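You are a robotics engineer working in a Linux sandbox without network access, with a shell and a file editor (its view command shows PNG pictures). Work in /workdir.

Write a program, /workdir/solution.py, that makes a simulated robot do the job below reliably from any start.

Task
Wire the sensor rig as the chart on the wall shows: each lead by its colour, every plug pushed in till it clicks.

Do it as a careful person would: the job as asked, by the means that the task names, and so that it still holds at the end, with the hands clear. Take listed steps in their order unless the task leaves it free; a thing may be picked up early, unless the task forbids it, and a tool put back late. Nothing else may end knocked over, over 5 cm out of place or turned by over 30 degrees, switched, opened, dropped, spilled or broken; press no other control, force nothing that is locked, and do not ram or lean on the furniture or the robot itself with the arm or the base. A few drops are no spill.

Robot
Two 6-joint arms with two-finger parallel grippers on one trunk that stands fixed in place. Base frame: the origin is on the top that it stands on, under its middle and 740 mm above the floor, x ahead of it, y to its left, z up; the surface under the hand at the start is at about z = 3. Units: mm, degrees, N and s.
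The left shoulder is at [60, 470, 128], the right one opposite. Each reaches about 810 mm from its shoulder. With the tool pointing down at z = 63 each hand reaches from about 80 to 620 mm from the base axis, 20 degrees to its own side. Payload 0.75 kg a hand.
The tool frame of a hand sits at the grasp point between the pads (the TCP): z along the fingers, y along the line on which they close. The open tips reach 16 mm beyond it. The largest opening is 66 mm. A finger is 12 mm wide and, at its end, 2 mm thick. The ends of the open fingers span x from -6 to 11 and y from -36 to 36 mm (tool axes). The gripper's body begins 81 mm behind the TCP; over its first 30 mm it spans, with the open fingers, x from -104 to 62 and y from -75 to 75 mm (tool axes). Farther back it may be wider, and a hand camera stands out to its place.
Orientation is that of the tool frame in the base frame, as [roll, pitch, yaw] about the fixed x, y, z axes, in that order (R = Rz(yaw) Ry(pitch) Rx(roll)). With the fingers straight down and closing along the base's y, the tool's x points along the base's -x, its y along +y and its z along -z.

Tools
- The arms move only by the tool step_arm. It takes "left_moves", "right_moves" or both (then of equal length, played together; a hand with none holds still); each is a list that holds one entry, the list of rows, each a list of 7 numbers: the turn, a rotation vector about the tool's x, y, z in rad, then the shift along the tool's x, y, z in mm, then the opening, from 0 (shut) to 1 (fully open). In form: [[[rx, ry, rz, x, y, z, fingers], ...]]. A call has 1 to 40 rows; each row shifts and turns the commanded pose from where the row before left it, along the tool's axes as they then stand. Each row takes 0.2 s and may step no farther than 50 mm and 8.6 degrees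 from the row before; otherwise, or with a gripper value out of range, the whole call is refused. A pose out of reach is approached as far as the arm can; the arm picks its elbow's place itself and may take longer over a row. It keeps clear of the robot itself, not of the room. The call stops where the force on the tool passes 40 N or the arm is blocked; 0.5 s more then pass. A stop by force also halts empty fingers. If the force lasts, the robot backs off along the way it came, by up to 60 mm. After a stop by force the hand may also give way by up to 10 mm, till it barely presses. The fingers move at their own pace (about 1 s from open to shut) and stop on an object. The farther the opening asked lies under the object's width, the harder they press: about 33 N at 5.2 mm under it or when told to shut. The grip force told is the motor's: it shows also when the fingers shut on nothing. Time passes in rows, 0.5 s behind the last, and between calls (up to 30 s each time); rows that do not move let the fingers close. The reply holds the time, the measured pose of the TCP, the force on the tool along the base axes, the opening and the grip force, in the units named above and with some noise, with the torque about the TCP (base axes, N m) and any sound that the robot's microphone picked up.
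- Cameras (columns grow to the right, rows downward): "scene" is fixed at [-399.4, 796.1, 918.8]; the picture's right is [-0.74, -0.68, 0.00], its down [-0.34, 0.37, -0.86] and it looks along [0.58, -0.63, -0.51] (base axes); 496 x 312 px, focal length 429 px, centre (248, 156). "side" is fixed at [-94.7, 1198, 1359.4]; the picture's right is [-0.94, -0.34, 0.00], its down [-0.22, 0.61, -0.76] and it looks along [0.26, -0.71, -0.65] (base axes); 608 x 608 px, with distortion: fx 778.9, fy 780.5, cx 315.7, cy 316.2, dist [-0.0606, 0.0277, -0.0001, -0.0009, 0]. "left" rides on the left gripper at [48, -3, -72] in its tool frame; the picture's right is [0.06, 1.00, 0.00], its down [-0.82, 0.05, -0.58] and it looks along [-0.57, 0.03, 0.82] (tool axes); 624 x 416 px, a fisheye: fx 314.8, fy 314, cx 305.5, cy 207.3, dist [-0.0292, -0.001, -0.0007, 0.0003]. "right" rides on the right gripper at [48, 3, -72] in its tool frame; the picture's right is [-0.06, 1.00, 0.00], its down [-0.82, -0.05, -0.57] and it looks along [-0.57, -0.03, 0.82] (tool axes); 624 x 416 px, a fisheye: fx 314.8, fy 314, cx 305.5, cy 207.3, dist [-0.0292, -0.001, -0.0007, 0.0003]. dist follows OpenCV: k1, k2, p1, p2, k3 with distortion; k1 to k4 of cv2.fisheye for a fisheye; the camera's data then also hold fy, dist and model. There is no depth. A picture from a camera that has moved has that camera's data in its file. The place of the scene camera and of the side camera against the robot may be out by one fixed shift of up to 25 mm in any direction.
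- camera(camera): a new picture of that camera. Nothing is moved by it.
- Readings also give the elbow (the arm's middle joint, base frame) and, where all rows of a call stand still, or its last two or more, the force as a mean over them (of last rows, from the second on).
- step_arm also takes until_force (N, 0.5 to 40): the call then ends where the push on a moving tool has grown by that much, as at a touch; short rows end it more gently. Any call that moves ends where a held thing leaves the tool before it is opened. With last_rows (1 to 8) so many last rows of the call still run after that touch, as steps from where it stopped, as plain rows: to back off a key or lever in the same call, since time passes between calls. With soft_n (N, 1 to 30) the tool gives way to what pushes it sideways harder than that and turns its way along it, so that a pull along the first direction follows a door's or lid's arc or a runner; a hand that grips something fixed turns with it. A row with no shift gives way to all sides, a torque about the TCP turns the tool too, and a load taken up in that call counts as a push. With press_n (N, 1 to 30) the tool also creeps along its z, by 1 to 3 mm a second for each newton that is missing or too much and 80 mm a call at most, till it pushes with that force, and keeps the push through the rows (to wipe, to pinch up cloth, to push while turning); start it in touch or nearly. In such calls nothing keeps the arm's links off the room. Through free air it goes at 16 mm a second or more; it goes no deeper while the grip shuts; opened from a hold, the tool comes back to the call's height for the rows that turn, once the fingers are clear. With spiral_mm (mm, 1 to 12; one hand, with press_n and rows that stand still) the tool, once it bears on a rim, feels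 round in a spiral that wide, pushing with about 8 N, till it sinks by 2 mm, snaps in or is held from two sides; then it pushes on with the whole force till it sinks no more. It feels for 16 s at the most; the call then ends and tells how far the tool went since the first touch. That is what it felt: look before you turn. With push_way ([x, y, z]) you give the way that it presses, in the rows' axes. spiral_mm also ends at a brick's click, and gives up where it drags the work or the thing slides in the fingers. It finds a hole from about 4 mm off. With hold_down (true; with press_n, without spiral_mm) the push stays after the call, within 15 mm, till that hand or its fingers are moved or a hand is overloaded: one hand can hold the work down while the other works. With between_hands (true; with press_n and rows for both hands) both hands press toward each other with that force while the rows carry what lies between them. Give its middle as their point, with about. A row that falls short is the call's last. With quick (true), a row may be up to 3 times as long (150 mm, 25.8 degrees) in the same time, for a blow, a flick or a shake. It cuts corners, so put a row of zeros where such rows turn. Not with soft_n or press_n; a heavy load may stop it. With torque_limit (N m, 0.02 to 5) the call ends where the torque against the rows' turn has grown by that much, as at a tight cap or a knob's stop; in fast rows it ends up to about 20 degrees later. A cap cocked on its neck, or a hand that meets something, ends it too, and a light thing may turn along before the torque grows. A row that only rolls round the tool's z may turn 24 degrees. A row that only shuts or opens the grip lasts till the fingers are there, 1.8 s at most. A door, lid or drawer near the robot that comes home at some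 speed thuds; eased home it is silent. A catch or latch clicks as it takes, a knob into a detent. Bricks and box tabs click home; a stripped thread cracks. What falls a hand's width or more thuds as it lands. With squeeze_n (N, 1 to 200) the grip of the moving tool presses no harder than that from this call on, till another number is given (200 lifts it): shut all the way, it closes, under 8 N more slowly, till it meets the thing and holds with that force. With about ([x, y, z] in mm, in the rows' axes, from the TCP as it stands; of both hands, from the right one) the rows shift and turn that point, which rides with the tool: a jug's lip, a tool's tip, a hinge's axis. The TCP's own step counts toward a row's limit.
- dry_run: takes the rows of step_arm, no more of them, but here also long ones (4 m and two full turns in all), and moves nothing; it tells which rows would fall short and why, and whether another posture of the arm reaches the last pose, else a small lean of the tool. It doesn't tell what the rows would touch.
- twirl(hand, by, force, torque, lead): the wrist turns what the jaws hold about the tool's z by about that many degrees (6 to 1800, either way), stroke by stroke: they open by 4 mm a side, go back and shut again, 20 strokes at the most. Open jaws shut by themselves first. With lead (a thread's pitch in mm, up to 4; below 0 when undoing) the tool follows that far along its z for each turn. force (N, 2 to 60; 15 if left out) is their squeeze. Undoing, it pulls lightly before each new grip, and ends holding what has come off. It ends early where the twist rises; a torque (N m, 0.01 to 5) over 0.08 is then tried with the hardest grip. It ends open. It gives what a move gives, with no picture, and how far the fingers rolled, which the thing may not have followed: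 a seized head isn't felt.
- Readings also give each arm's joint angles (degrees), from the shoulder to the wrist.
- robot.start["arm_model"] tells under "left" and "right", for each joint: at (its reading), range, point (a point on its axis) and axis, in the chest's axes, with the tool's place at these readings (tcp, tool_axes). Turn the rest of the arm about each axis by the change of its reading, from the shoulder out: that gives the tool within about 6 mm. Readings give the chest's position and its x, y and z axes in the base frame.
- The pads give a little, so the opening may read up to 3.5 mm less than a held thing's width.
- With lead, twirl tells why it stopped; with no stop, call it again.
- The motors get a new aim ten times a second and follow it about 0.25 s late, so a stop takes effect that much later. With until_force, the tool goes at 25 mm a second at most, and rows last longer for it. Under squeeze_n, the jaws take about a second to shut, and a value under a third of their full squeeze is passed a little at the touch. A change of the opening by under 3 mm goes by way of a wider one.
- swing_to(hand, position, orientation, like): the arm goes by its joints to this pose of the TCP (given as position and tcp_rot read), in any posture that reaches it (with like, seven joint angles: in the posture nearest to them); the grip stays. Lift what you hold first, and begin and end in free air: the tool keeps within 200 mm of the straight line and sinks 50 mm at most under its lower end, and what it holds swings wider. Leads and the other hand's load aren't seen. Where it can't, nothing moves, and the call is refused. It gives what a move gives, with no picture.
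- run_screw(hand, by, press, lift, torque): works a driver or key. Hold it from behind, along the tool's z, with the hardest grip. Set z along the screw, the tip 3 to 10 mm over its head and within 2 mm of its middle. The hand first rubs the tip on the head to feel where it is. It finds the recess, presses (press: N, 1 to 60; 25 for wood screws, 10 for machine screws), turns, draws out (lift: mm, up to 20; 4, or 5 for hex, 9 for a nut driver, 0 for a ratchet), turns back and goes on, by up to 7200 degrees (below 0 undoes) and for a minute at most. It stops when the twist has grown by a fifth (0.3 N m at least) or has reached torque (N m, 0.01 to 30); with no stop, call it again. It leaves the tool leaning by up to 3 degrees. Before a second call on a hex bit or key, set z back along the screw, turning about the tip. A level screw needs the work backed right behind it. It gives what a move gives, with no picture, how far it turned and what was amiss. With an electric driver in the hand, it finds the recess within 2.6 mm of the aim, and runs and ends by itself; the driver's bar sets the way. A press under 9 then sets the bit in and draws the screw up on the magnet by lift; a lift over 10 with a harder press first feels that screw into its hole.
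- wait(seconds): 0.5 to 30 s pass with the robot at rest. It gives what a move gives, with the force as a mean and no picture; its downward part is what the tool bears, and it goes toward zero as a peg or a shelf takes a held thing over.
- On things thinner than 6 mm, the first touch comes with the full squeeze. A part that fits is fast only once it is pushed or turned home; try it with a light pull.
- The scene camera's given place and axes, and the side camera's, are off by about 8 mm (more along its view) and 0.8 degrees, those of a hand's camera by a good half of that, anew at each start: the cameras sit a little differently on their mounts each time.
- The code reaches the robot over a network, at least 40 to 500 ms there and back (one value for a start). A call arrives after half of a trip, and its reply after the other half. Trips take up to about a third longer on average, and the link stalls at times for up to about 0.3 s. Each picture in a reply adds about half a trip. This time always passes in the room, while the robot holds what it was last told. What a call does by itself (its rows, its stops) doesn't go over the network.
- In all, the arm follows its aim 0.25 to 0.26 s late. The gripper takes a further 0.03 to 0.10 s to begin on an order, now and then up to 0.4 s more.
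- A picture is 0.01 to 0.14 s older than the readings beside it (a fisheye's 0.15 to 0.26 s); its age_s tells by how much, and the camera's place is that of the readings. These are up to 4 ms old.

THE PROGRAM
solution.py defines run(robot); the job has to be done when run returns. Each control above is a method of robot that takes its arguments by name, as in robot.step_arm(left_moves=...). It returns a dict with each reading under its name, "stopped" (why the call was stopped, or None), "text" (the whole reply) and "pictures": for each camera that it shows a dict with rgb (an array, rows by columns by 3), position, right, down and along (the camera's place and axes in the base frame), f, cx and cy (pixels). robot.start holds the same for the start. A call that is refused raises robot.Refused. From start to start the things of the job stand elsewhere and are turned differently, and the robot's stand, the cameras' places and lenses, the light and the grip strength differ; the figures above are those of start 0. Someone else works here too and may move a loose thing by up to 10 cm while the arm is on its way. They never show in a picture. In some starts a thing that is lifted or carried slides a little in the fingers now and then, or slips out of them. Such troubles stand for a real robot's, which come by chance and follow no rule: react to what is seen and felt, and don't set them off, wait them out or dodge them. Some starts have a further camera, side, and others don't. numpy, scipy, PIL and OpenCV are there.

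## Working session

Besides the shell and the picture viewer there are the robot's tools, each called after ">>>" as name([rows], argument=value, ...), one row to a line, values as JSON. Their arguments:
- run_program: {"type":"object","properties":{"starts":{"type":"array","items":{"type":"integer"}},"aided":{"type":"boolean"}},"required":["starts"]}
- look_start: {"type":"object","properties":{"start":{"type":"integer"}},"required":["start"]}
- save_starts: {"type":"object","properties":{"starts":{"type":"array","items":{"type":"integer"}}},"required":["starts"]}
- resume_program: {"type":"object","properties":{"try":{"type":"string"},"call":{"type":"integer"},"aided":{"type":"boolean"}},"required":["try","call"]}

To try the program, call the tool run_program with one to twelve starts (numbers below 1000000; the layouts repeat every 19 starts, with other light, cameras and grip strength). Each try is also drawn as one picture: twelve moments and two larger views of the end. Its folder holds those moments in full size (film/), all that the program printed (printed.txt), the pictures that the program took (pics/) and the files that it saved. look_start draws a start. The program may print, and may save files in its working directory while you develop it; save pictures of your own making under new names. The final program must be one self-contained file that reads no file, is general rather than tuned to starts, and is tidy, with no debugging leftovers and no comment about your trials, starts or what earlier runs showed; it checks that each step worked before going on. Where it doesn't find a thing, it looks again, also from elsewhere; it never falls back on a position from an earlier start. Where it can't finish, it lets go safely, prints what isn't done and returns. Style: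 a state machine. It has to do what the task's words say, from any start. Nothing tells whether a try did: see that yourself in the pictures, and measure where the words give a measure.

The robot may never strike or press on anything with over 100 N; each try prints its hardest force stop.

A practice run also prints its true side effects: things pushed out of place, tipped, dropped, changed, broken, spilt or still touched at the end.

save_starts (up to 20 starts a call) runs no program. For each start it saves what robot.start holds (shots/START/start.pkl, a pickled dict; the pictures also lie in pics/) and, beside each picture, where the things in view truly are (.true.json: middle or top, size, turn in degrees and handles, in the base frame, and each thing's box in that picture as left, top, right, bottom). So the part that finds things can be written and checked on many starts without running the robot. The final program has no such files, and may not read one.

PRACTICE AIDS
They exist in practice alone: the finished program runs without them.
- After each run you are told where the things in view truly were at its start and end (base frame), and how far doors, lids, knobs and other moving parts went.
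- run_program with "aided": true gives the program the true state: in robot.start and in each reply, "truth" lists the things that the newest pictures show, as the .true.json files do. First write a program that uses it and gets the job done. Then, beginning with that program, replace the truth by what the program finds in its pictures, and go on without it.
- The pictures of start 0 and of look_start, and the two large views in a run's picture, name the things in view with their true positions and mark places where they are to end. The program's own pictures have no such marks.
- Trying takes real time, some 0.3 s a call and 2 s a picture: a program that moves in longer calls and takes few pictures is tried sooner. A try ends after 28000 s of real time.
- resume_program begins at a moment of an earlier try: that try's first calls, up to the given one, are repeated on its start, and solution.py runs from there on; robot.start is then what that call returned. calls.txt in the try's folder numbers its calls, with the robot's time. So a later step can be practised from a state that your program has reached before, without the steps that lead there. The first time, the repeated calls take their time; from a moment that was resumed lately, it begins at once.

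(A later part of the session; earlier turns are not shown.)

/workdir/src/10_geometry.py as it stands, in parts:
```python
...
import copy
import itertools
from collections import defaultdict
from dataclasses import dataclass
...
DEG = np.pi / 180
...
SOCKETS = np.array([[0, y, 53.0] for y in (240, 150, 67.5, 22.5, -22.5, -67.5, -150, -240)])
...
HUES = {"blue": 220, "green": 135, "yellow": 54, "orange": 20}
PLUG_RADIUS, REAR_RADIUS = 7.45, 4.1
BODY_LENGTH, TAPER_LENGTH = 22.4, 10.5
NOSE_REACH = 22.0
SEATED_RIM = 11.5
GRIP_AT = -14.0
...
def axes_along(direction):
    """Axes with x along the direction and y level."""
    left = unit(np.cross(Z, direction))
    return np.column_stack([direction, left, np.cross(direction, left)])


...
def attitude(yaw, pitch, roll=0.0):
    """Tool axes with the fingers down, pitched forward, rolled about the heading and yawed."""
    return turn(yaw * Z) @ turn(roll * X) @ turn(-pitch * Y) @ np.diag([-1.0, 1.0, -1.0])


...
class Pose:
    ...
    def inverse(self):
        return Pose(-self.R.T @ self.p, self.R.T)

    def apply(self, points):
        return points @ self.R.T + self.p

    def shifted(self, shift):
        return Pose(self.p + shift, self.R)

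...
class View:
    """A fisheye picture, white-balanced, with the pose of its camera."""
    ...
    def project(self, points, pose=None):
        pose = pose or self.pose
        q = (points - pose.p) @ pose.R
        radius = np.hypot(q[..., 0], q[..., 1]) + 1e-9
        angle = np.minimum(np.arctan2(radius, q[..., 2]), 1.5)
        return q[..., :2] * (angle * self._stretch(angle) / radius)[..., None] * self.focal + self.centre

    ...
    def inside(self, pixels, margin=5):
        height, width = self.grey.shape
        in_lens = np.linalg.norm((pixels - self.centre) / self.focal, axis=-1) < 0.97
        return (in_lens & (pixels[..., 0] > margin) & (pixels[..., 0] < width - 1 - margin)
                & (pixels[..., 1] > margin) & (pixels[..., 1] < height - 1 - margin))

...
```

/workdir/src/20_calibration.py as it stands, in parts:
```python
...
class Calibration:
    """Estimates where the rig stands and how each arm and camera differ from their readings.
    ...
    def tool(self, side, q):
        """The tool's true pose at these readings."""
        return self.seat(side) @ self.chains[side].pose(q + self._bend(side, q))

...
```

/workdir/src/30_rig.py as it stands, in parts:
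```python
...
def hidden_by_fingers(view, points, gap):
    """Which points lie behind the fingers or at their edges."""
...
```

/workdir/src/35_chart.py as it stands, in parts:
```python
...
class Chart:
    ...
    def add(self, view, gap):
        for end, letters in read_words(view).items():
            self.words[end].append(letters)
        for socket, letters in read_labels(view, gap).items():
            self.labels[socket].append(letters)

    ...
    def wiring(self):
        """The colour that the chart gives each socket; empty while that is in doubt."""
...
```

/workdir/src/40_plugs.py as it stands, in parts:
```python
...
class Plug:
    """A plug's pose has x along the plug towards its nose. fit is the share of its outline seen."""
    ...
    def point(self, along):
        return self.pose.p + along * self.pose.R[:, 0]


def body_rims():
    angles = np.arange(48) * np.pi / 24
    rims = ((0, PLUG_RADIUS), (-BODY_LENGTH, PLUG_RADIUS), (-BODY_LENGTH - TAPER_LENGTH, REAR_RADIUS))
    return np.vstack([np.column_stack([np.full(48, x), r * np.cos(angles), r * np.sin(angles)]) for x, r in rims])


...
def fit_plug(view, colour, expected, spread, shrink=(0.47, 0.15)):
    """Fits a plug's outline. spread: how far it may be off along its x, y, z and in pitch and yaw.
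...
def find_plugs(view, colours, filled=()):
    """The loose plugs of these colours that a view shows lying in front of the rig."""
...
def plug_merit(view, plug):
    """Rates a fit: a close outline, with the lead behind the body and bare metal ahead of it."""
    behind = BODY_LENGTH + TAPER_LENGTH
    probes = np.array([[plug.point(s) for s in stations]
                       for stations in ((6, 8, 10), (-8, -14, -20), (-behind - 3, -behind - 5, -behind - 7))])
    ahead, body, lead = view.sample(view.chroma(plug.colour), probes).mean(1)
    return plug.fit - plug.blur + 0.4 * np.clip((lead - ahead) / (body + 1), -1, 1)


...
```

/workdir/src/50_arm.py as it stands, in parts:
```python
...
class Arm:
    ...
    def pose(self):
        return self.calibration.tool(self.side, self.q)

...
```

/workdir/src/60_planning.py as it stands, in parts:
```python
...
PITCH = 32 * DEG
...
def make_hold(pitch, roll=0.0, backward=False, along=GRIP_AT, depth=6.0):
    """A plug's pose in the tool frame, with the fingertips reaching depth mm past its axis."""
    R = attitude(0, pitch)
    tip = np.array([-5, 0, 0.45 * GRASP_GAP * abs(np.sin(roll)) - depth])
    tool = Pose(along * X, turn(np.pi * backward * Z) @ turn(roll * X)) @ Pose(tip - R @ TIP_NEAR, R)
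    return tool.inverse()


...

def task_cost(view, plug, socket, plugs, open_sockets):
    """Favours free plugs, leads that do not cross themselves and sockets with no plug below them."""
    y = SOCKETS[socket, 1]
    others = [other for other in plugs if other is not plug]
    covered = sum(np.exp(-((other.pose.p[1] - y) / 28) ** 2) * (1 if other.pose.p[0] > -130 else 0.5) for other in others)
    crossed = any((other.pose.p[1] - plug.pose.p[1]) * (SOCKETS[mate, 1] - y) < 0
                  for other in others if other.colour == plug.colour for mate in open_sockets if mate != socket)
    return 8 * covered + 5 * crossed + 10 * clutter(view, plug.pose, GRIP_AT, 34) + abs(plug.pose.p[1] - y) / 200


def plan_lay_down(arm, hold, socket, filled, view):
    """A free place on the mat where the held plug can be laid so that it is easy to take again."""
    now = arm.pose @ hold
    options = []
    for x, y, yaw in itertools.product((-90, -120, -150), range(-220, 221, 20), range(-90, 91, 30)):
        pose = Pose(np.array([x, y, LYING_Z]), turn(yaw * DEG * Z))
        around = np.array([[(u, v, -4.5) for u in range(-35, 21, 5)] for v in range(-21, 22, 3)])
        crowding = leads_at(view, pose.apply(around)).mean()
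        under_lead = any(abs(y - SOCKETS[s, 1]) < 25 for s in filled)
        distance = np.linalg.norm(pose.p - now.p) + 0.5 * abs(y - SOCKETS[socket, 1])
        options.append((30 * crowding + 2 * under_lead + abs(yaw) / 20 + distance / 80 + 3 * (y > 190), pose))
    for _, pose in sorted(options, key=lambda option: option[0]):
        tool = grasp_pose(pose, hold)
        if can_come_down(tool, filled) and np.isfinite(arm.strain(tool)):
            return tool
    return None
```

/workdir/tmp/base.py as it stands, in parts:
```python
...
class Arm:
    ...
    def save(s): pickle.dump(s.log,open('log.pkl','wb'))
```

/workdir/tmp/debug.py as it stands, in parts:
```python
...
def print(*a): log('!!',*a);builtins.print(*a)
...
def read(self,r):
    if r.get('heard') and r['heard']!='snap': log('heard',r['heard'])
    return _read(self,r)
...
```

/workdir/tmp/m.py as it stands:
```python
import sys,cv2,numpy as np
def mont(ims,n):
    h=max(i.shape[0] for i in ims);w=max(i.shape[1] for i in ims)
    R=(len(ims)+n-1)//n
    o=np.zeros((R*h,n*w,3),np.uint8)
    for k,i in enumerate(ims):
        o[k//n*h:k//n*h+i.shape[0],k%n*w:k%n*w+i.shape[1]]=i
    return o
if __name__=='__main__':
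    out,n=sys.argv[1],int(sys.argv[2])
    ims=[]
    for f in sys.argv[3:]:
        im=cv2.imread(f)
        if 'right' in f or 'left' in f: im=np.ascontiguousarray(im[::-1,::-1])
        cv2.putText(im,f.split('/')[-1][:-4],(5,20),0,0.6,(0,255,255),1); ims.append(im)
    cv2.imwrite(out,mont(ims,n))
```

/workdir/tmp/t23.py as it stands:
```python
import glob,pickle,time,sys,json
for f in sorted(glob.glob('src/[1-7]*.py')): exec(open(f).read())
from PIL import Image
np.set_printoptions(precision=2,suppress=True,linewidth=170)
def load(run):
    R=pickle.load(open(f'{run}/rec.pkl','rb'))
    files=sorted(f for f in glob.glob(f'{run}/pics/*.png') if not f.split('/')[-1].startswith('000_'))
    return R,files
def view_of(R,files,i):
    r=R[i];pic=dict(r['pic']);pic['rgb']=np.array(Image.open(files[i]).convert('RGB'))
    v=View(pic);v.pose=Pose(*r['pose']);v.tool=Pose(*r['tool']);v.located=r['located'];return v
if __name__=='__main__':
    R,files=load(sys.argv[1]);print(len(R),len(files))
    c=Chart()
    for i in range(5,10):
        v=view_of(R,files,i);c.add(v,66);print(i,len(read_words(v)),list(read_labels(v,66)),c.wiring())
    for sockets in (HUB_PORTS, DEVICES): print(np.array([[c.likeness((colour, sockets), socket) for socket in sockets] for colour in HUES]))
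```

```bash
cd /workdir && cat runs/013_start0/log.txt | cut -c1-170
```

```text
17s pic5 find_rig [True, True, True, True, True][ 523.1 -199.9   -0.3]
23s pic6 read_chart {2: 'blue', 4: 'green', 3: 'yellow', 5: 'orange', 1: 'blue', 7: 'green', 0: 'yellow', 6: 'orange'}
26s pic7 survey green [-48.6 -21.8  10.3] h-8 -> 4 right p32 r0 b0 c0.0
30s pic8 approach [-49.  -21.8  10.9] tilt -1 fit 0.94 clutter 0.00
43s pic9 take gap 13.7 hold [-12.5  -0.1  19.6]
56s pic10 line_up entry [-3.6 -0.4 -0.7] bias [-0.   0.2 -0.3] hold [-12.5  -0.1  19.5] pitch 32 roll 0 F 0
72s pic10 push entry [ 8.3 -0.2  3.1] bias [-0.   0.2 -0.3] hold [-12.5  -0.1  19.5] pitch 33 roll 0 F 20
80s pic11 survey yellow [-66.4  41.5  10.2] h-10 -> 3 right p32 r0 b0 c0.0
83s pic12 approach [-67.1  41.4  11.3] tilt -1 fit 0.94 clutter 0.00
96s pic13 take gap 13.5 hold [-10.6  -0.1  21.3]
110s pic14 line_up entry [-2.7 -0.2 -0.3] bias [-0.  -0.1 -0.2] hold [-11.   -0.1  21.5] pitch 32 roll 0 F 20
124s pic14 push entry [ 8.9 -0.3  1.8] bias [-0.  -0.1 -0.2] hold [-11.   -0.1  21.5] pitch 32 roll 0 F 18
132s pic15 survey green [ -61.2 -108.3   10.2] h-6 -> 7 right p32 r0 b0 c0.0
136s pic16 approach [ -61.2 -108.    10.7] tilt -1 fit 0.94 clutter 0.00
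149s pic17 take gap 13.1 hold [-10.2  -0.2  21.6]
163s pic18 line_up entry [-2.4 -0.1 -0.2] bias [ 0.1 -0.2  0. ] hold [-10.1  -0.2  21.6] pitch 33 roll 0 F 18
183s pic18 push entry [9.5 0.1 3.1] bias [ 0.1 -0.2  0. ] hold [-10.1  -0.2  21.6] pitch 33 roll 0 F 28
191s pic19 survey orange [-169.7  -94.7   10.7] h-23 -> 5 right p32 r0 b0 c0.0
195s pic20 approach [-170.7  -94.    12.2] tilt -1 fit 0.94 clutter 0.00
207s pic21 take gap 14.1 hold [-10.1  -0.2  21. ]
221s pic22 line_up entry [-3.3  0.1 -0.8] bias [ 0.1 -0.  -0.2] hold [-9.9 -0.3 21.1] pitch 32 roll 0 F 28
237s pic22 push entry [ 9.  -0.7  2.5] bias [ 0.1 -0.  -0.2] hold [-9.9 -0.3 21.1] pitch 33 roll 0 F 20
245s pic23 survey orange [-205.9 -189.3   10.9] h-64 -> 6 right p32 r0 b0 c0.0
250s pic24 approach [-207.3 -190.6   12. ] tilt -2 fit 0.94 clutter 0.00
262s pic25 take gap 13.2 hold [-7.5 -0.3 20. ]
281s pic26 line_up entry [-1.2 -1.9 -0.8] bias [ 0.2  0.1 -0.1] hold [-7.4 -0.3 20. ] pitch 32 roll 0 F 20
301s pic26 push entry [ 9.6 -0.4  2.3] bias [ 0.2  0.1 -0.1] hold [-7.4 -0.3 20. ] pitch 32 roll 0 F 28
309s pic27 survey blue [-48.3 252.4  10.1] h1 -> 1 right p32 r7 b0 c2.6
313s pic28 approach [-49.4 251.1  11.3] tilt -1 fit 0.94 clutter 0.00
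326s pic29 take gap 13.4 hold [-11.   -0.1  23.7]
340s pic30 line_up entry [-3.3  0.9 -0.3] bias [-0.  -0.2 -0.1] hold [-11.2  -0.1  23.9] pitch 31 roll 0 F 28
355s pic30 push entry [10.5 -0.7  0.9] bias [-0.  -0.2 -0.1] hold [-11.2  -0.1  23.9] pitch 32 roll 0 F 18
366s pic32 survey blue [-46.6 162.8  10.5] h18 -> 2 right p32 r0 b0 c0.0
370s pic33 approach [-47.9 163.4  11.6] tilt -2 fit 0.72 clutter 0.00
heard pop
382s pic34 take gap 13.3 hold [-13.1   5.2  17.6]
!! take: the plug does not show in the fingers
385s pic34 recover 
392s pic35 line_up entry [-20.4   0.3   1.4] bias [0. 0. 0.] hold [-13.1   5.2  17.6] pitch 31 roll 0 F 18
!! line_up: the plug does not show in the fingers
394s pic35 recover 
401s pic36 line_up entry [-20.4  -1.4   1.3] bias [0. 0. 0.] hold [-13.1   5.2  17.6] pitch 31 roll 0 F 18
!! line_up: the plug does not show in the fingers
404s pic36 recover 
404s pic36 line_up entry [-51.7  -0.1  24.1] bias [0. 0. 0.] hold [-13.1   5.2  17.6] pitch 32 roll 0 F 18
416s pic36 lay_down 
420s pic37 survey blue [-56.   41.4  10.4] h-2 -> 2 right p32 r0 b0 c0.0
424s pic38 approach [-56.8  41.5  11.2] tilt -2 fit 0.94 clutter 0.08
436s pic39 take gap 13.5 hold [-5.3 -0.1 19.4]
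452s pic40 line_up entry [-1.9 -0.1 -0.6] bias [-0.   0.  -0.4] hold [-5.5 -0.1 19.4] pitch 32 roll 0 F 18
469s pic40 push entry [ 9.9 -0.2  1. ] bias [-0.   0.  -0.4] hold [-5.5 -0.1 19.4] pitch 32 roll 0 F 23
480s pic42 survey yellow [-52.2 124.8  10.8] h9 -> 0 right p32 r0 b0 c1.7
484s pic43 approach [-52.3 124.9  11. ] tilt -1 fit 0.94 clutter 0.00
496s pic44 take gap 13.0 hold [-10.4  -0.   22.4]
511s pic45 line_up entry [-2.3 -0.9  0.3] bias [ 0.1  0.1 -0.2] hold [-10.3   0.   22.3] pitch 31 roll 14 F 23
527s pic45 push entry [10.1 -0.6 -0. ] bias [ 0.1  0.1 -0.2] hold [-10.3   0.   22.3] pitch 32 roll 14 F 18
531s pic45 survey yellow [-52.3 124.9  11. ] h9 -> 0 right p32 r0 b0 c1.7
  in socket 2 (0.2, 0.96)
  in socket 3 (-2.3, 0.94)
  in socket 1 None
  in socket 0 (0.4, 0.96)
  in socket 4 (-0.5, 0.96)
  in socket 5 (1.2, 0.93)
  in socket 7 (0.9, 0.94)
  in socket 6 (2.1, 0.94)
  in socket 1 None
549s pic50 inspect 
!! inspect: a plug is missing
549s pic50 recover 
549s pic50 let_go 
555s pic52 survey blue [-48.3  26.6  10.6] h-23 -> 1 right p32 r0 b0 c0.0
559s pic53 approach [-48.9  27.   10.9] tilt -1 fit 0.94 clutter 0.00
571s pic54 take gap 13.1 hold [-7.5 -0.3 22.9]
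579s pic55 line_up entry [-20.9   0.8   2.9] bias [0. 0. 0.] hold [-7.5 -0.3 22.9] pitch 32 roll 0 F 18
!! line_up: the plug does not show in the fingers
582s pic55 recover 
588s pic56 line_up entry [-19.8   0.8   1. ] bias [0. 0. 0.] hold [-7.5 -0.3 22.9] pitch 32 roll 0 F 18
!! line_up: the plug does not show in the fingers
591s pic56 recover 
598s pic57 line_up entry [-20.3   0.9   0.8] bias [0. 0. 0.] hold [-7.5 -0.3 22.9] pitch 32 roll 0 F 18
!! line_up: the plug does not show in the fingers
600s pic57 recover 
600s pic57 line_up entry [-51.2   0.5  21.5] bias [0. 0. 0.] hold [-7.5 -0.3 22.9] pitch 32 roll 0 F 18
612s pic57 lay_down 
621s pic59 survey blue [-90.9 201.5  10.2] h45 -> 1 right p32 r0 b0 c0.0
624s pic60 approach [-94.3 200.   12.4] tilt -5 fit 0.94 clutter 0.31
637s pic61 take gap 12.9 hold [-10.6  -0.1  22.2]
!! take: the plug does not show in the fingers
640s pic61 recover 
647s pic62 line_up entry [-20.3   0.4   0.5] bias [0. 0. 0.] hold [-10.6  -0.1  22.2] pitch 32 roll 0 F 18
!! line_up: the plug does not show in the fingers
650s pic62 recover 
656s pic63 line_up entry [-20.6  -0.7  -0.3] bias [0. 0. 0.] hold [-10.6  -0.1  22.2] pitch 32 roll 0 F 18
!! line_up: the plug does not show in the fingers
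663s pic63 let_go 
667s pic63 give_up 
!! Not plugged in: the near left device
```

View /workdir/runs/013_start0/film.png

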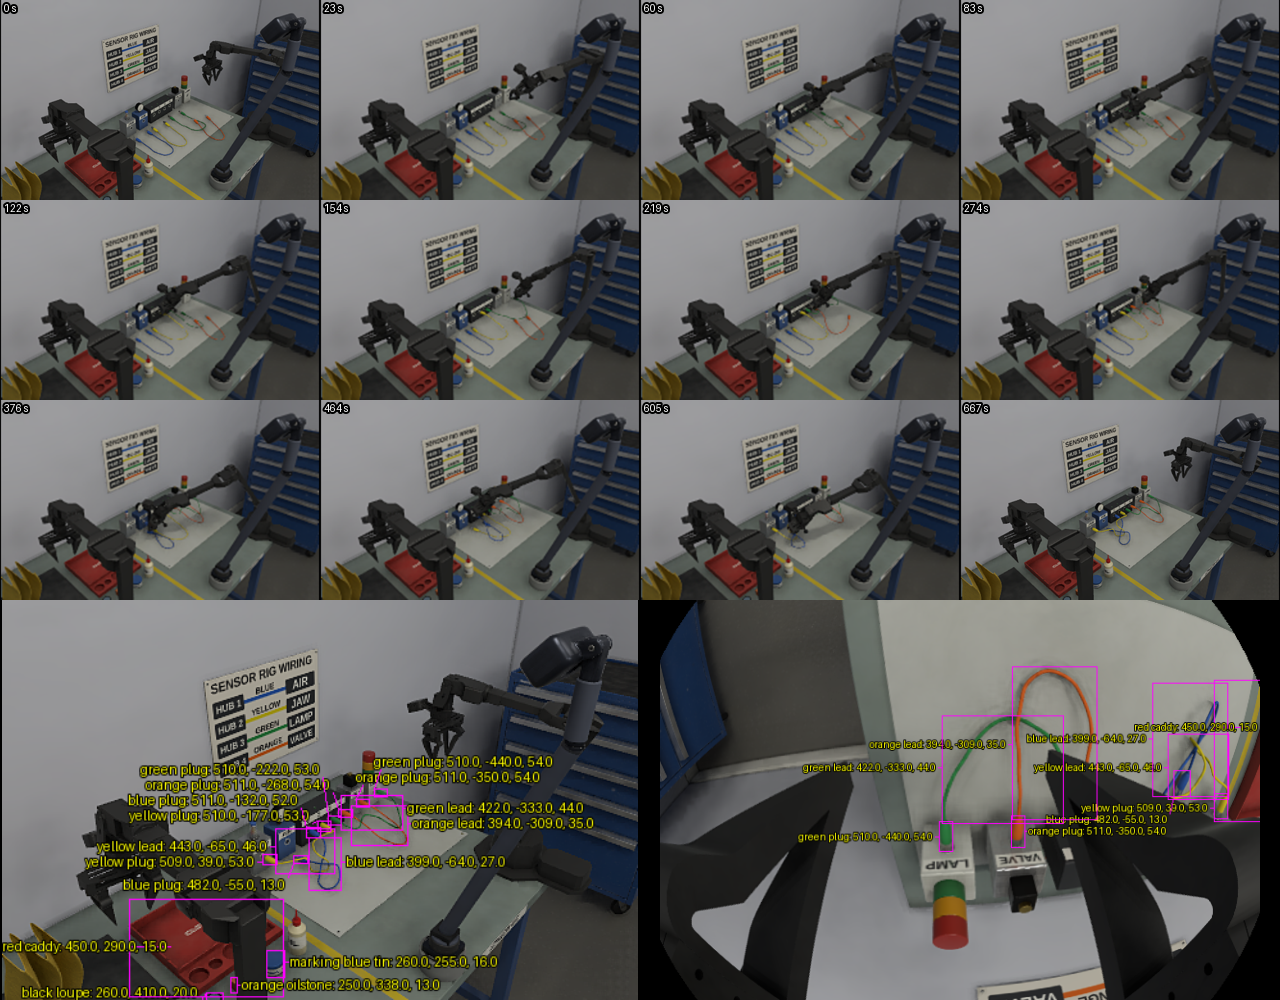

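```bash
cd /workdir && cat > tmp/p.sh <<'E'
# usage: p.sh run ncols idx...   (1-based 'pic' numbers of the log)
r=$1;n=$2;shift;shift;F=()
for i in "$@"; do F+=($(ls runs/${r}_*/pics/*.png | grep -v '/000_' | sed -n ${i}p)); done
python3 tmp/m.py tmp/a.png $n "${F[@]}"
E
bash tmp/p.sh 013 3 30 31 32 33 34 37 55 60 61
```

```text
(no output)
```

View /workdir/tmp/a.png

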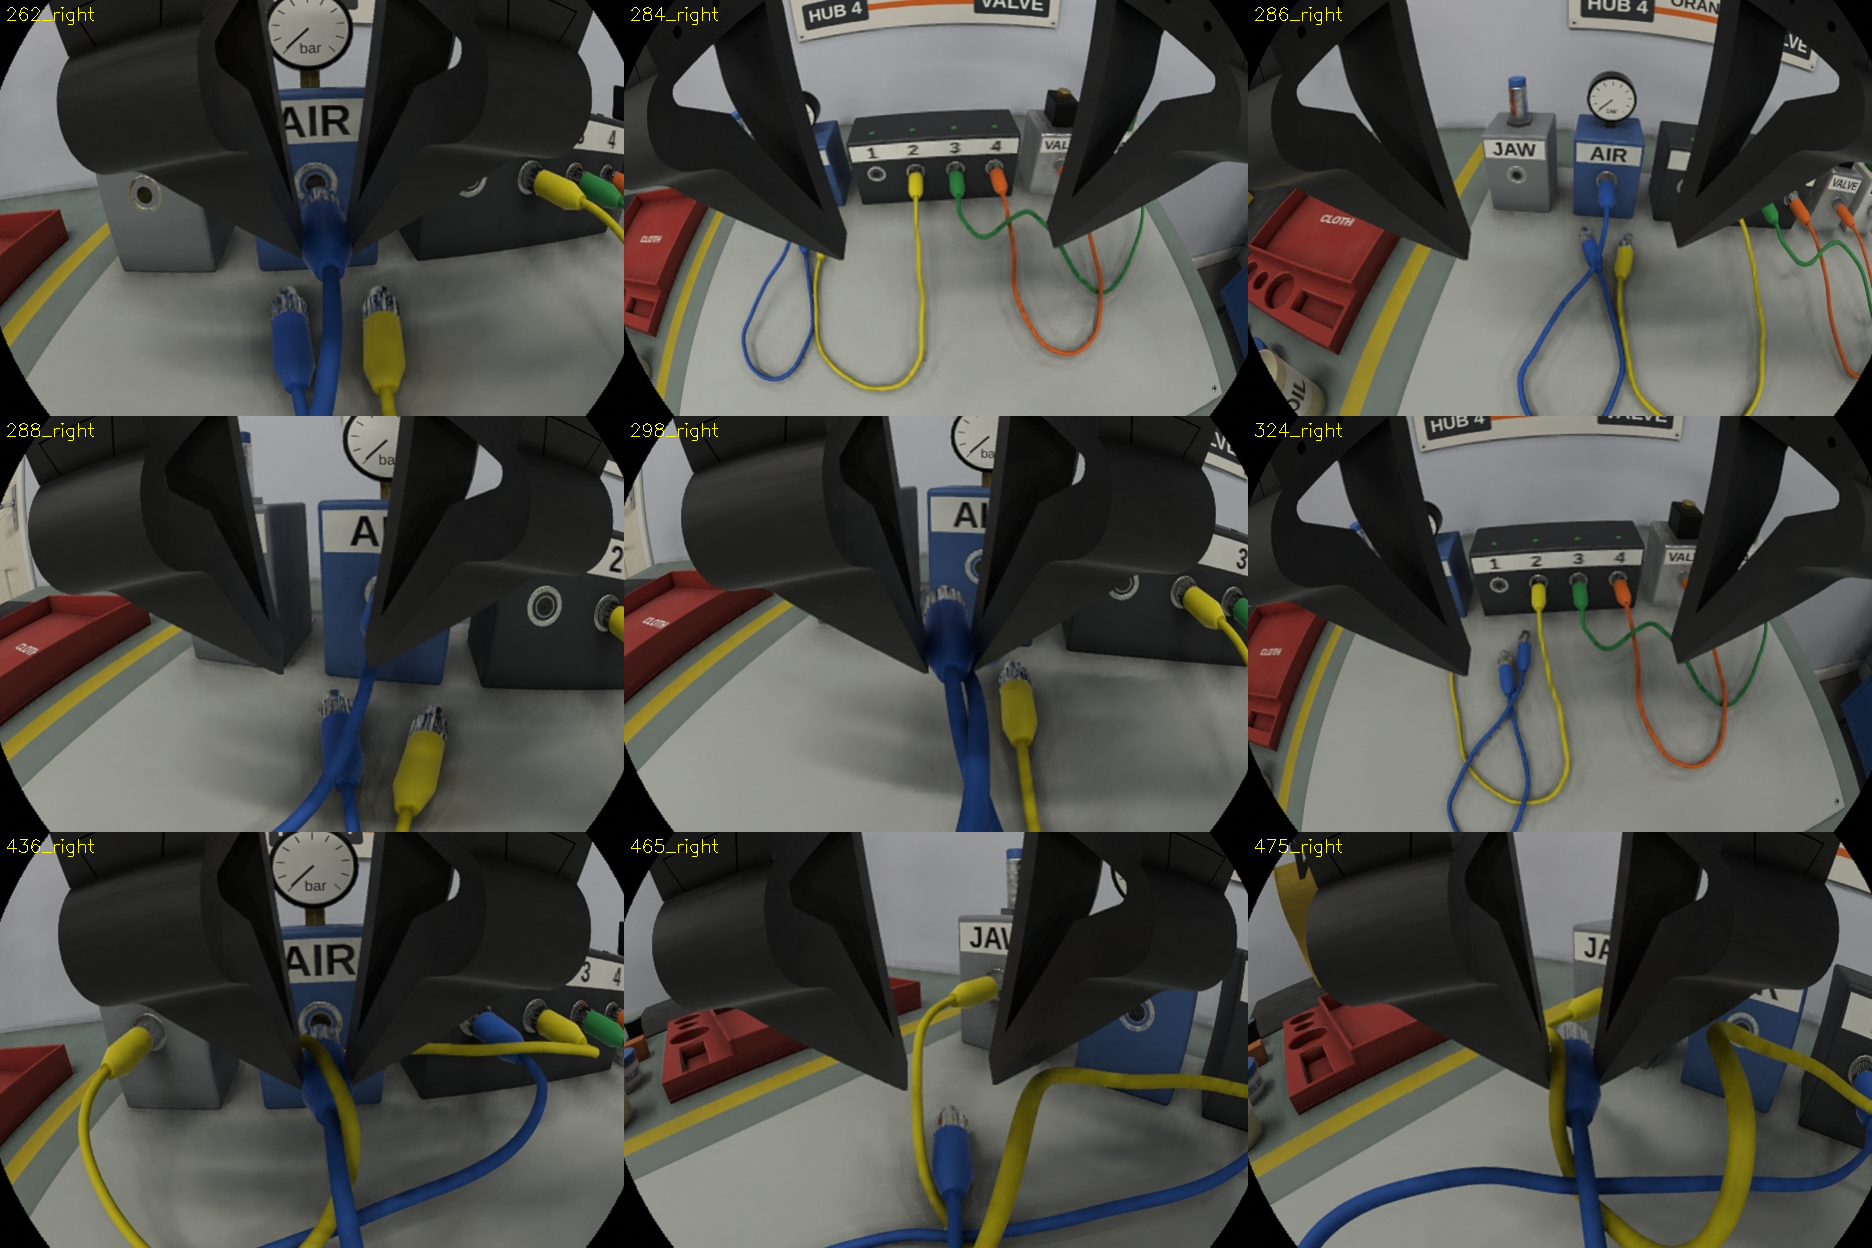

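```bash
cd /workdir && cat > tmp/t24.py <<'E'
import glob,json,pickle,numpy as np,cv2
from PIL import Image
tiles=[]
for st in range(19):
    x=528 if st in(0,17,18) else 478
    S=pickle.load(open(f'shots/{st}/start.pkl','rb'))
    cam='side' if 'side' in S['pictures'] else 'scene'
    p=S['pictures'][cam]
    u,v=np.meshgrid(np.arange(380),np.arange(250))
    P=np.stack([x+20-v*1.7,-200+323-u*1.7,6+0*u],-1)-np.array(p['position'])
    q=P@np.array([p['right'],p['down'],p['along']]).T
    px=(q[...,:2]/q[...,2:]*p['f']+[p['cx'],p['cy']]).astype(np.float32)
    im=cv2.remap(np.asarray(p['rgb'],np.uint8),px[...,0],px[...,1],cv2.INTER_CUBIC)
    cv2.putText(im,str(st),(3,245),0,0.7,(255,0,255),2)
    for y,c in zip((240,150,67.5,22.5,-22.5,-67.5,-150,-240),'ybbygoog'):
        cv2.circle(im,(int((323-y)/1.7),10),6,dict(y=(255,230,0),b=(30,80,255),g=(0,190,60),o=(255,110,0))[c],-1)
    tiles.append(im)
tiles.append(0*im)
Image.fromarray(np.vstack([np.hstack(tiles[i:i+5]) for i in range(0,20,5)])).save('tmp/a.png')
E
python3 tmp/t24.py
```

```text
(no output)
```

View /workdir/tmp/a.png

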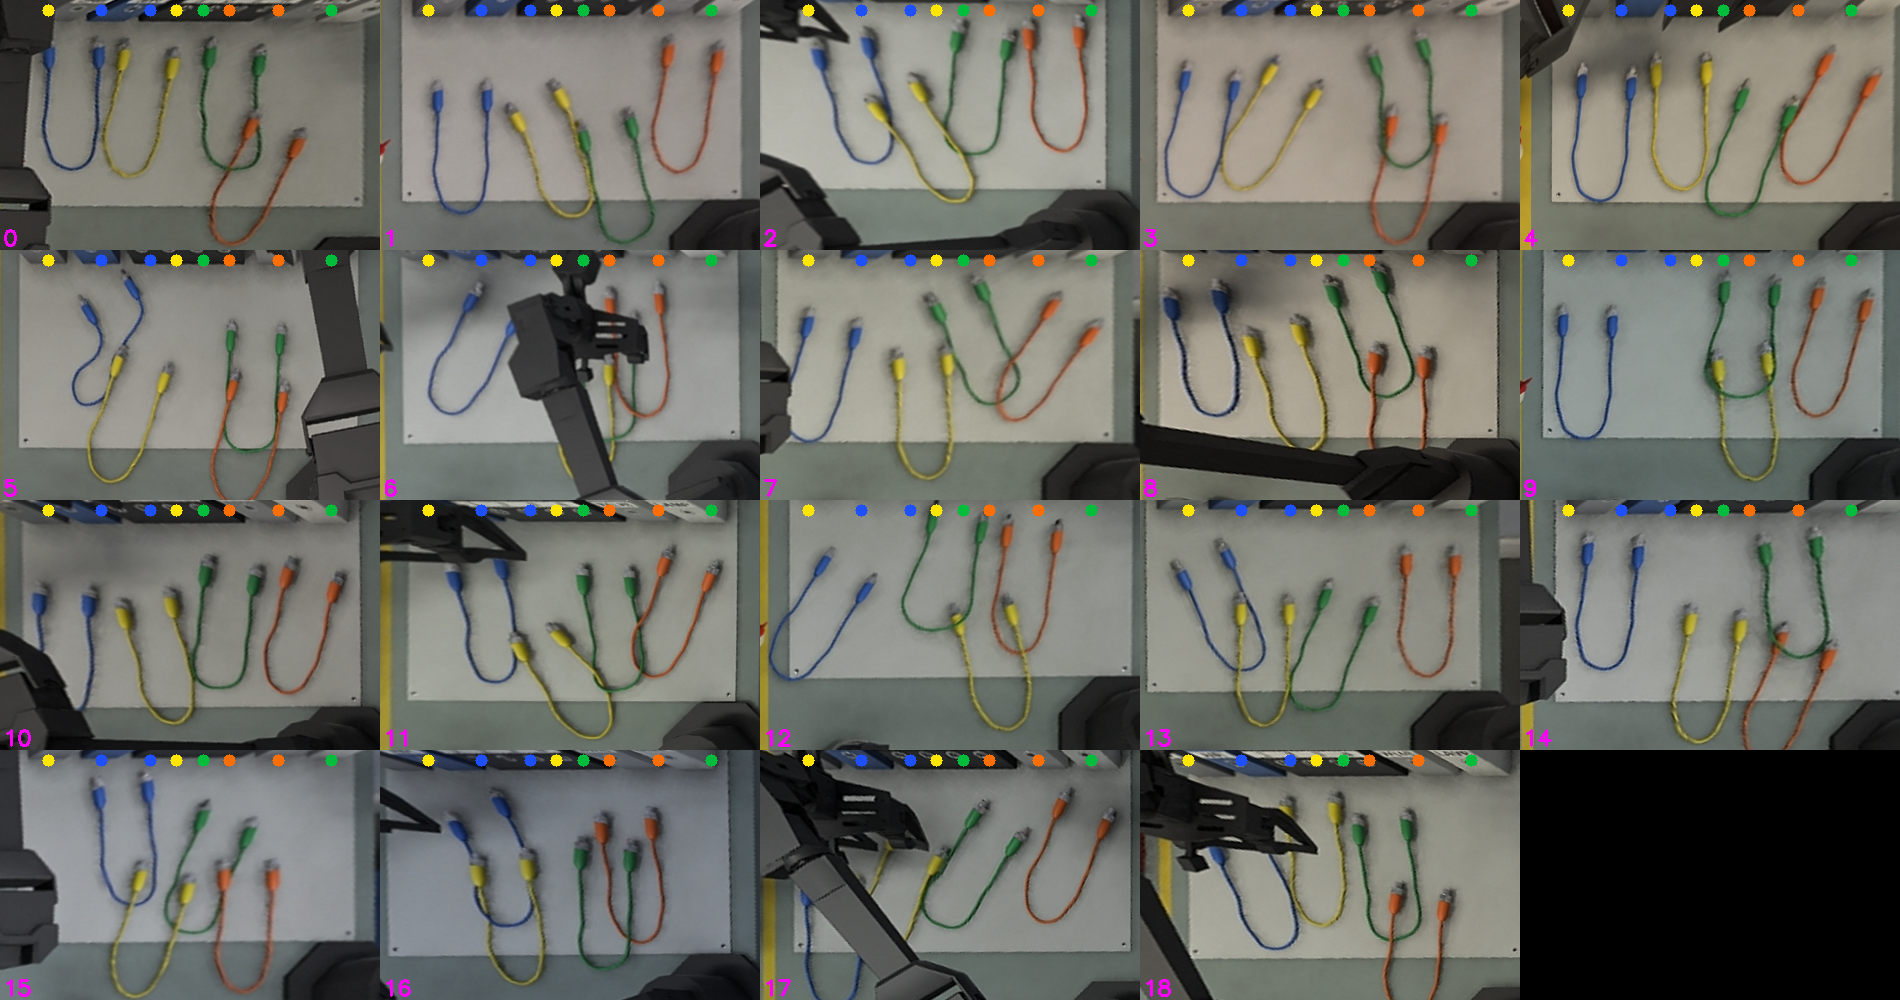

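```bash
cd /workdir && python3 - <<'E'
p='src/60_planning.py';s=open(p).read()
a=s.index('def task_cost(');b=s.index('def plan_lay_down(')
s=s[:a]+'''def lead_course(ends):
    """Points along the likely course of a lead between two plugs' poses, seen from above."""
    (a, b), (back_a, back_b) = [end.apply(-PLUG_TAIL * X)[:2] for end in ends], [-end.R[:2, 0] for end in ends]
    t, pull = np.linspace(0, 1, 61)[:, None], np.arange(40, 300, 10.0)[:, None, None]
    courses = ((1 - t) ** 3 * a + 3 * (1 - t) ** 2 * t * (a + pull * back_a)
               + 3 * (1 - t) * t ** 2 * (b + pull * back_b) + t ** 3 * b)
    lengths = np.linalg.norm(np.diff(courses, axis=1), axis=2).sum(1)
    return courses[np.abs(lengths - LEAD_LENGTH).argmin()]


def order_tasks(plugs, wiring, filled):
    """Rates each plug and socket as the next task, by how far leads will be in the way from then on."""
    @functools.cache
    def hanging(colour, moved):
        """The course of a lead that has an end in a socket, and how much each point of it hinders."""
        sockets = [s for s in (*filled, *dict(moved).values()) if wiring[s] == colour]
        ends = [Pose(SOCKETS[s] - SEATED_RIM * X, np.eye(3)) for s in sockets]
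        ends += [plug.pose for n, plug in enumerate(plugs) if plug.colour == colour and n not in dict(moved)]
        course = lead_course(ends[:2] if len(ends) > 1 else [ends[0], ends[0].shifted(-100 * X)])
        course = course if len(sockets) == 2 else course[:45]
        return course, 4 + 8 * np.exp(-((course[:, 0] + 40) / 60) ** 2)

    @functools.cache
    def hindrance(colour, moved, n, socket):
        if not moved and all(wiring[s] != colour for s in filled):
            return 0.0
        course, weight = hanging(colour, moved)
        at_plug, at_socket = [np.max(weight * np.exp(-np.sum((course - place[:2]) ** 2, axis=1) / 28 ** 2))
                              for place in (plugs[n].point(GRIP_AT - 8), SOCKETS[socket] - 65 * X)]
        return at_plug + 0.5 * at_socket * (colour != plugs[n].colour)

    def costs(done):
        moved = {colour: frozenset(task for task in done if wiring[task[1]] == colour) for colour in HUES}
        return {(n, socket): sum(hindrance(colour, moved[colour], n, socket) for colour in HUES)
                + ((plug.pose.p[1] - SOCKETS[socket, 1]) / 200) ** 2 + rest(done | {(n, socket)})
                for n, plug in enumerate(plugs) if n not in dict(done) for socket in wiring
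                if wiring[socket] == plug.colour and socket not in filled and socket not in dict(done).values()}

    @functools.cache
    def rest(done):
        return min(costs(done).values(), default=0.0)

    return [(cost, plugs[n], socket) for (n, socket), cost in costs(frozenset()).items()]


'''+s[b:]
open(p,'w').write(s)
p='src/10_geometry.py';s=open(p).read()
s=s.replace("import itertools\n","import functools\nimport itertools\n")
s=s.replace("NOSE_REACH = 22.0\n","PLUG_TAIL = BODY_LENGTH + TAPER_LENGTH\nLEAD_LENGTH = 370.0\nNOSE_REACH = 22.0\n")
s=s.replace("(-BODY_LENGTH - TAPER_LENGTH, REAR_RADIUS)","(-PLUG_TAIL, REAR_RADIUS)")
open(p,'w').write(s)
p='src/40_plugs.py';s=open(p).read()
s=s.replace("(-BODY_LENGTH - TAPER_LENGTH, REAR_RADIUS)","(-PLUG_TAIL, REAR_RADIUS)")
s=s.replace("    behind = BODY_LENGTH + TAPER_LENGTH\n","").replace("(-behind - 3, -behind - 5, -behind - 7)","-PLUG_TAIL - np.arange(3, 8, 2)")
open(p,'w').write(s)
E
python3 --version
cat > tmp/t25.py <<'E'
exec(open('tmp/t23.py').read().split("if __name__")[0])
W={2:'blue',1:'blue',3:'yellow',0:'yellow',4:'green',7:'green',5:'orange',6:'orange'}
for st in range(19):
    x=528 if st in(0,17,18) else 478;T={}
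    for f in glob.glob(f'shots/{st}/pics/*.true.json'):
        d=json.load(open(f))
        for t in (d if isinstance(d,list) else d['things']):
            if t['name'].endswith('plug'): T[tuple(t['centre'])]=t
    plugs=[]
    for t in T.values():
        d=np.array([np.cos((t['yaw']+90)*DEG),np.sin((t['yaw']+90)*DEG),0]);P=np.array(t['centre'])-[x,-200,0]+5.5*d;P[2]=10.5
        plugs.append(Plug(t['name'].split()[0],Pose(P,axes_along(d))))
    filled=set();out=[];t0=time.time()
    while plugs:
        c,p,s=min(order_tasks(plugs,W,filled),key=lambda t:t[0]);out.append(f'{p.colour[0]}{p.pose.p[1]:.0f}>{SOCKETS[s,1]:.0f}({c:.1f})');filled.add(s);plugs=[q for q in plugs if q is not p]
    print(st,' '.join(out),round(time.time()-t0,1))
R,files=load('runs/013_start0');ims=[]
for i,filled in ((10,{4}),(14,{4,3}),(18,{4,3,7}),(22,{4,3,7,5}),(26,{4,3,7,5,6}),(31,{4,3,7,5,6,1})):
    v=view_of(R,files,i);im=np.array(Image.open(files[i]).convert('RGB'));pl=find_plugs(v,HUES,filled)
    for c in HUES:
        ends=[Pose(SOCKETS[s]-SEATED_RIM*X,np.eye(3)) for s in filled if W[s]==c]+[p.pose for p in pl if p.colour==c]
        if len(ends)==2:
            C=lead_course(ends);z=6+np.maximum(*[(e.p[2]-6)*np.exp(-(np.linalg.norm(C-C[k],axis=1)/70)**2) for e,k in zip(ends,(0,-1))])
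            for u in v.project(np.c_[C,z]): cv2.circle(im,tuple(int(k) for k in u),1,(255,0,255),-1)
    ims.append(im[::-1,::-1])
Image.fromarray(np.vstack([np.hstack(ims[:3]),np.hstack(ims[3:])])).save('tmp/a.png')
E
python3 tmp/t25.py
```

```text
Python 3.13.15
0 g-106>-240(4.8) g-22>-22(4.4) y41>22(4.4) b251>68(4.0) y124>240(2.7) o-94>-68(2.3) b167>150(0.1) o-171>-150(0.1) 0.1
1 b149>150(7.4) y104>240(7.4) b233>68(6.9) y31>22(5.5) o-243>-68(4.9) g-93>-240(4.2) o-159>-150(0.8) g-12>-22(0.8) 0.1
2 y91>240(3.6) b103>68(3.0) y22>22(3.0) b184>150(2.5) g-49>-22(2.1) o-251>-68(1.7) g-132>-240(0.4) o-167>-150(0.0) 0.1
3 g-67>-240(4.8) y27>22(4.1) b163>68(4.1) b245>150(3.4) y100>240(3.2) o-100>-68(1.6) g-147>-22(1.5) o-182>-150(0.4) 0.1
4 y33>22(5.9) b159>68(5.9) b243>150(5.3) y117>240(5.1) g-30>-22(2.9) o-244>-68(2.5) g-109>-240(1.3) o-168>-150(0.0) 0.1
5 y115>240(2.1) g-72>-22(1.7) g-157>-240(1.6) y37>22(1.5) b102>68(1.1) b174>150(0.6) o-78>-68(0.5) o-163>-150(0.0) 0.1
6 b87>68(3.5) b160>150(3.4) y14>240(3.4) y-69>22(2.2) g-111>-240(1.5) o-72>-68(1.1) g-26>-22(1.1) o-156>-150(0.0) 0.1
7 g-50>-22(7.4) o-178>-68(7.4) o-246>-150(6.7) g26>-240(6.5) b160>150(3.8) y89>240(3.8) b242>68(3.3) y6>22(0.8) 0.1
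8 g-96>-240(5.6) g-16>-22(5.1) y41>22(5.1) b259>68(4.7) y122>240(3.4) o-90>-68(2.4) b176>150(0.8) o-174>-150(0.7) 0.1
9 b177>68(8.7) b261>150(8.4) y-84>240(8.1) g-13>-22(5.4) o-172>-68(5.4) o-254>-150(4.8) g-98>-240(4.5) y-1>22(0.8) 0.1
10 b167>150(5.1) g-34>-22(5.1) o-255>-68(5.1) g-117>-240(3.9) y110>240(3.0) o-175>-150(2.5) b251>68(2.4) y28>22(0.9) 0.1
11 g-24>-22(5.1) o-170>-68(5.1) o-250>-150(4.4) g-106>-240(4.1) b119>68(2.8) b200>150(2.7) y20>22(2.6) y86>240(1.9) 0.1
12 g-32>-240(5.5) g51>-22(4.4) b160>68(4.2) b231>150(4.0) y14>240(3.9) y-76>22(2.6) o-74>-68(1.3) o-157>-150(0.0) 0.1
13 o-155>-68(7.2) g-17>-22(7.0) o-239>-150(6.6) g-95>-240(6.4) y50>22(1.9) b235>68(1.5) y133>240(0.4) b159>150(0.0) 0.1
14 g-133>-240(4.9) g-49>-22(4.6) y72>22(4.6) b159>68(4.2) b242>150(3.6) y-11>240(3.4) o-79>-68(0.5) o-158>-150(0.0) 0.1
15 y85>240(2.6) o-140>-150(2.0) g-101>-240(2.0) g-23>-22(1.3) b75>68(1.3) b158>150(1.3) y5>22(1.3) o-56>-68(0.5) 0.1
16 g-47>-22(2.7) o-82>-68(2.7) g-130>-240(2.2) y44>22(1.6) b91>68(1.2) y127>240(0.7) b165>150(0.3) o-166>-150(0.2) 0.1
17 y104>240(6.3) g-31>-22(5.9) o-253>-68(5.9) g-101>-240(4.6) o-177>-150(1.5) y34>22(1.5) b177>68(1.1) b261>150(0.3) 0.1
18 g-95>-240(4.3) g-11>-22(3.8) y28>22(3.8) b158>68(3.0) b236>150(2.4) y111>240(2.2) o-79>-68(0.5) o-162>-150(0.0) 0.1
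```

View /workdir/tmp/a.png

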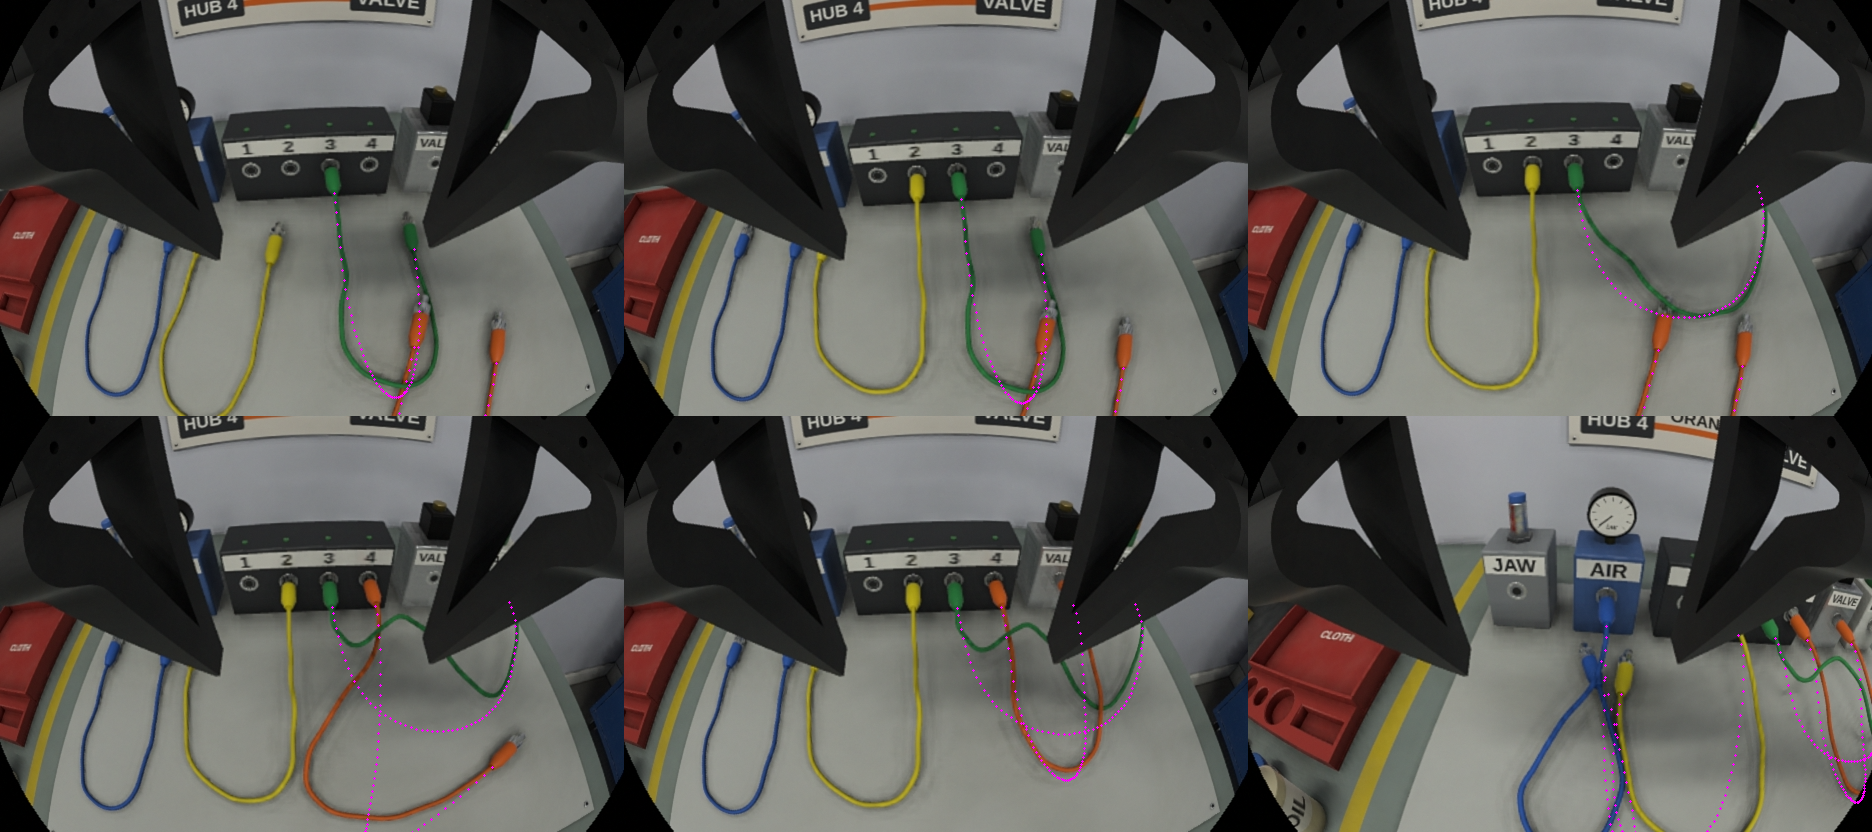

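```bash
cd /workdir && cat > tmp/t26.py <<'E'
exec(open('tmp/t23.py').read().split("if __name__")[0])
L=[]
for st in range(19):
    x=528 if st in(0,17,18) else 478;T={}
    for f in glob.glob(f'shots/{st}/pics/*.true.json'):
        d=json.load(open(f))
        for t in (d if isinstance(d,list) else d['things']):
            if t['name'].endswith('plug'): T[tuple(t['centre'])]=t
    for t in T.values():
        d=np.array([np.cos((t['yaw']+90)*DEG),np.sin((t['yaw']+90)*DEG),0]);P=np.array(t['centre'])-[x,-200,0]+5.5*d;P[2]=10.5
        L.append([P+a*d+b*np.cross(Z,d) for a in (3,-36) for b in(-9,9)])
L=np.array(L);print(L[...,0].min(),L[...,0].max())
S=pickle.load(open('shots/0/start.pkl','rb'));cal=Calibration(S);v=View(S['pictures']['right'])
res=[]
for x,y,z,p in itertools.product(range(-290,-150,20),(-120,-80,-40,0,40,80,120),(180,210,240,270),range(-10,30,4)):
    v.tool=Pose(np.array([x,y,z],float),attitude(0,p*DEG));v.pose=v.tool@cal.mounts['right']
    P=L.reshape(-1,3);ok=(v.inside(v.project(P),8)&~hidden_by_fingers(v,P,66)).reshape(-1,4).all(1)&(np.linalg.norm(L[:,0]-v.pose.p,axis=1)<470)
    res.append(((x,y,z,p),ok))
res.sort(key=lambda r:-r[1].sum())
for k,ok in res[:6]: print(k,ok.sum(),ok.reshape(19,8).all(1).sum())
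best=res[0][1]
for k,ok in sorted(res,key=lambda r:-100*(r[1]|best).sum()-r[1].sum())[:4]: print(k,ok.sum(),(ok|best).sum())
E
python3 tmp/t26.py
```

```text
-271.73880622390124 -26.13878406783227
(-290, 0, 240, 26) 142 10
(-270, 0, 210, 26) 142 10
(-290, -40, 240, 26) 141 9
(-270, 0, 240, 22) 141 12
(-270, 40, 210, 26) 141 11
(-290, -40, 240, 22) 139 8
(-290, 0, 210, 26) 138 150
(-290, -120, 240, 18) 115 150
(-290, -120, 270, 18) 110 150
(-290, -120, 270, 14) 109 150
```

```bash
cd /workdir && cat > tmp/t27.py <<'E'
exec(open('tmp/t23.py').read().split("if __name__")[0])
R,files=load('runs/013_start0')
for i,h in ((29,(-11,-.1,23.7)),(30,(-11,-.1,23.7)),(34,(-11,0,20)),(35,(-11,0,20)),(36,(-11,0,20)),(54,(-7.5,-.3,22.9)),(55,(-7.5,-.3,22.9)),(56,(-7.5,-.3,22.9)),(57,(-7.5,-.3,22.9)),(61,(-10.6,0,22.2)),(62,(-10.6,0,22.2)),(63,(-10.6,0,22.2))):
    v=view_of(R,files,i-1);hold=Pose(np.array(h,float),make_hold(PITCH).R)
    p=fit_plug(v,'blue',v.tool@hold,(5,1.5,5,.2,.06));q=v.tool.inverse()@p.pose
    print(i,v.located,round(p.fit,2),round(p.blur,2),q.p,q.apply(22*X))
print(make_hold(PITCH).p)
E
python3 tmp/t27.py; bash tmp/p.sh 013 3 35 54 62
```

```text
29 True 0.89 0.37 [-11.02  -0.06  23.66] [-29.71  -0.03  35.27]
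30 True 0.72 0.41 [-11.22  -0.06  23.87] [-30.     0.01  35.33]
34 True 0.72 0.47 [-15.12  -0.28  19.59] [-34.54  -0.58  29.92]
35 True 0.92 0.41 [-15.04  -0.34  19.51] [-34.49  -0.64  29.79]
36 True 0.92 0.46 [-15.    -0.23  19.41] [-34.48  -0.44  29.62]
54 True 0.62 0.53 [-7.48 -0.27 22.97] [-26.18  -0.53  34.56]
55 True 0.54 0.5 [-8.93 -0.43 24.72] [-28.07  -0.62  35.57]
56 True 0.56 0.44 [-9.27 -0.35 25.22] [-28.52  -0.46  35.88]
57 True 0.56 0.48 [-9.09 -0.37 24.99] [-28.28  -0.5   35.74]
61 True 0.42 0.54 [-8.38 -0.63 24.15] [-27.57  -1.12  34.89]
62 True 0.44 0.58 [-8.28 -0.37 24.12] [-27.52  -0.58  34.77]
63 True 0.42 0.61 [-8.28 -0.36 24.09] [-27.53  -0.54  34.74]
[-11.59   0.    21.48]
```

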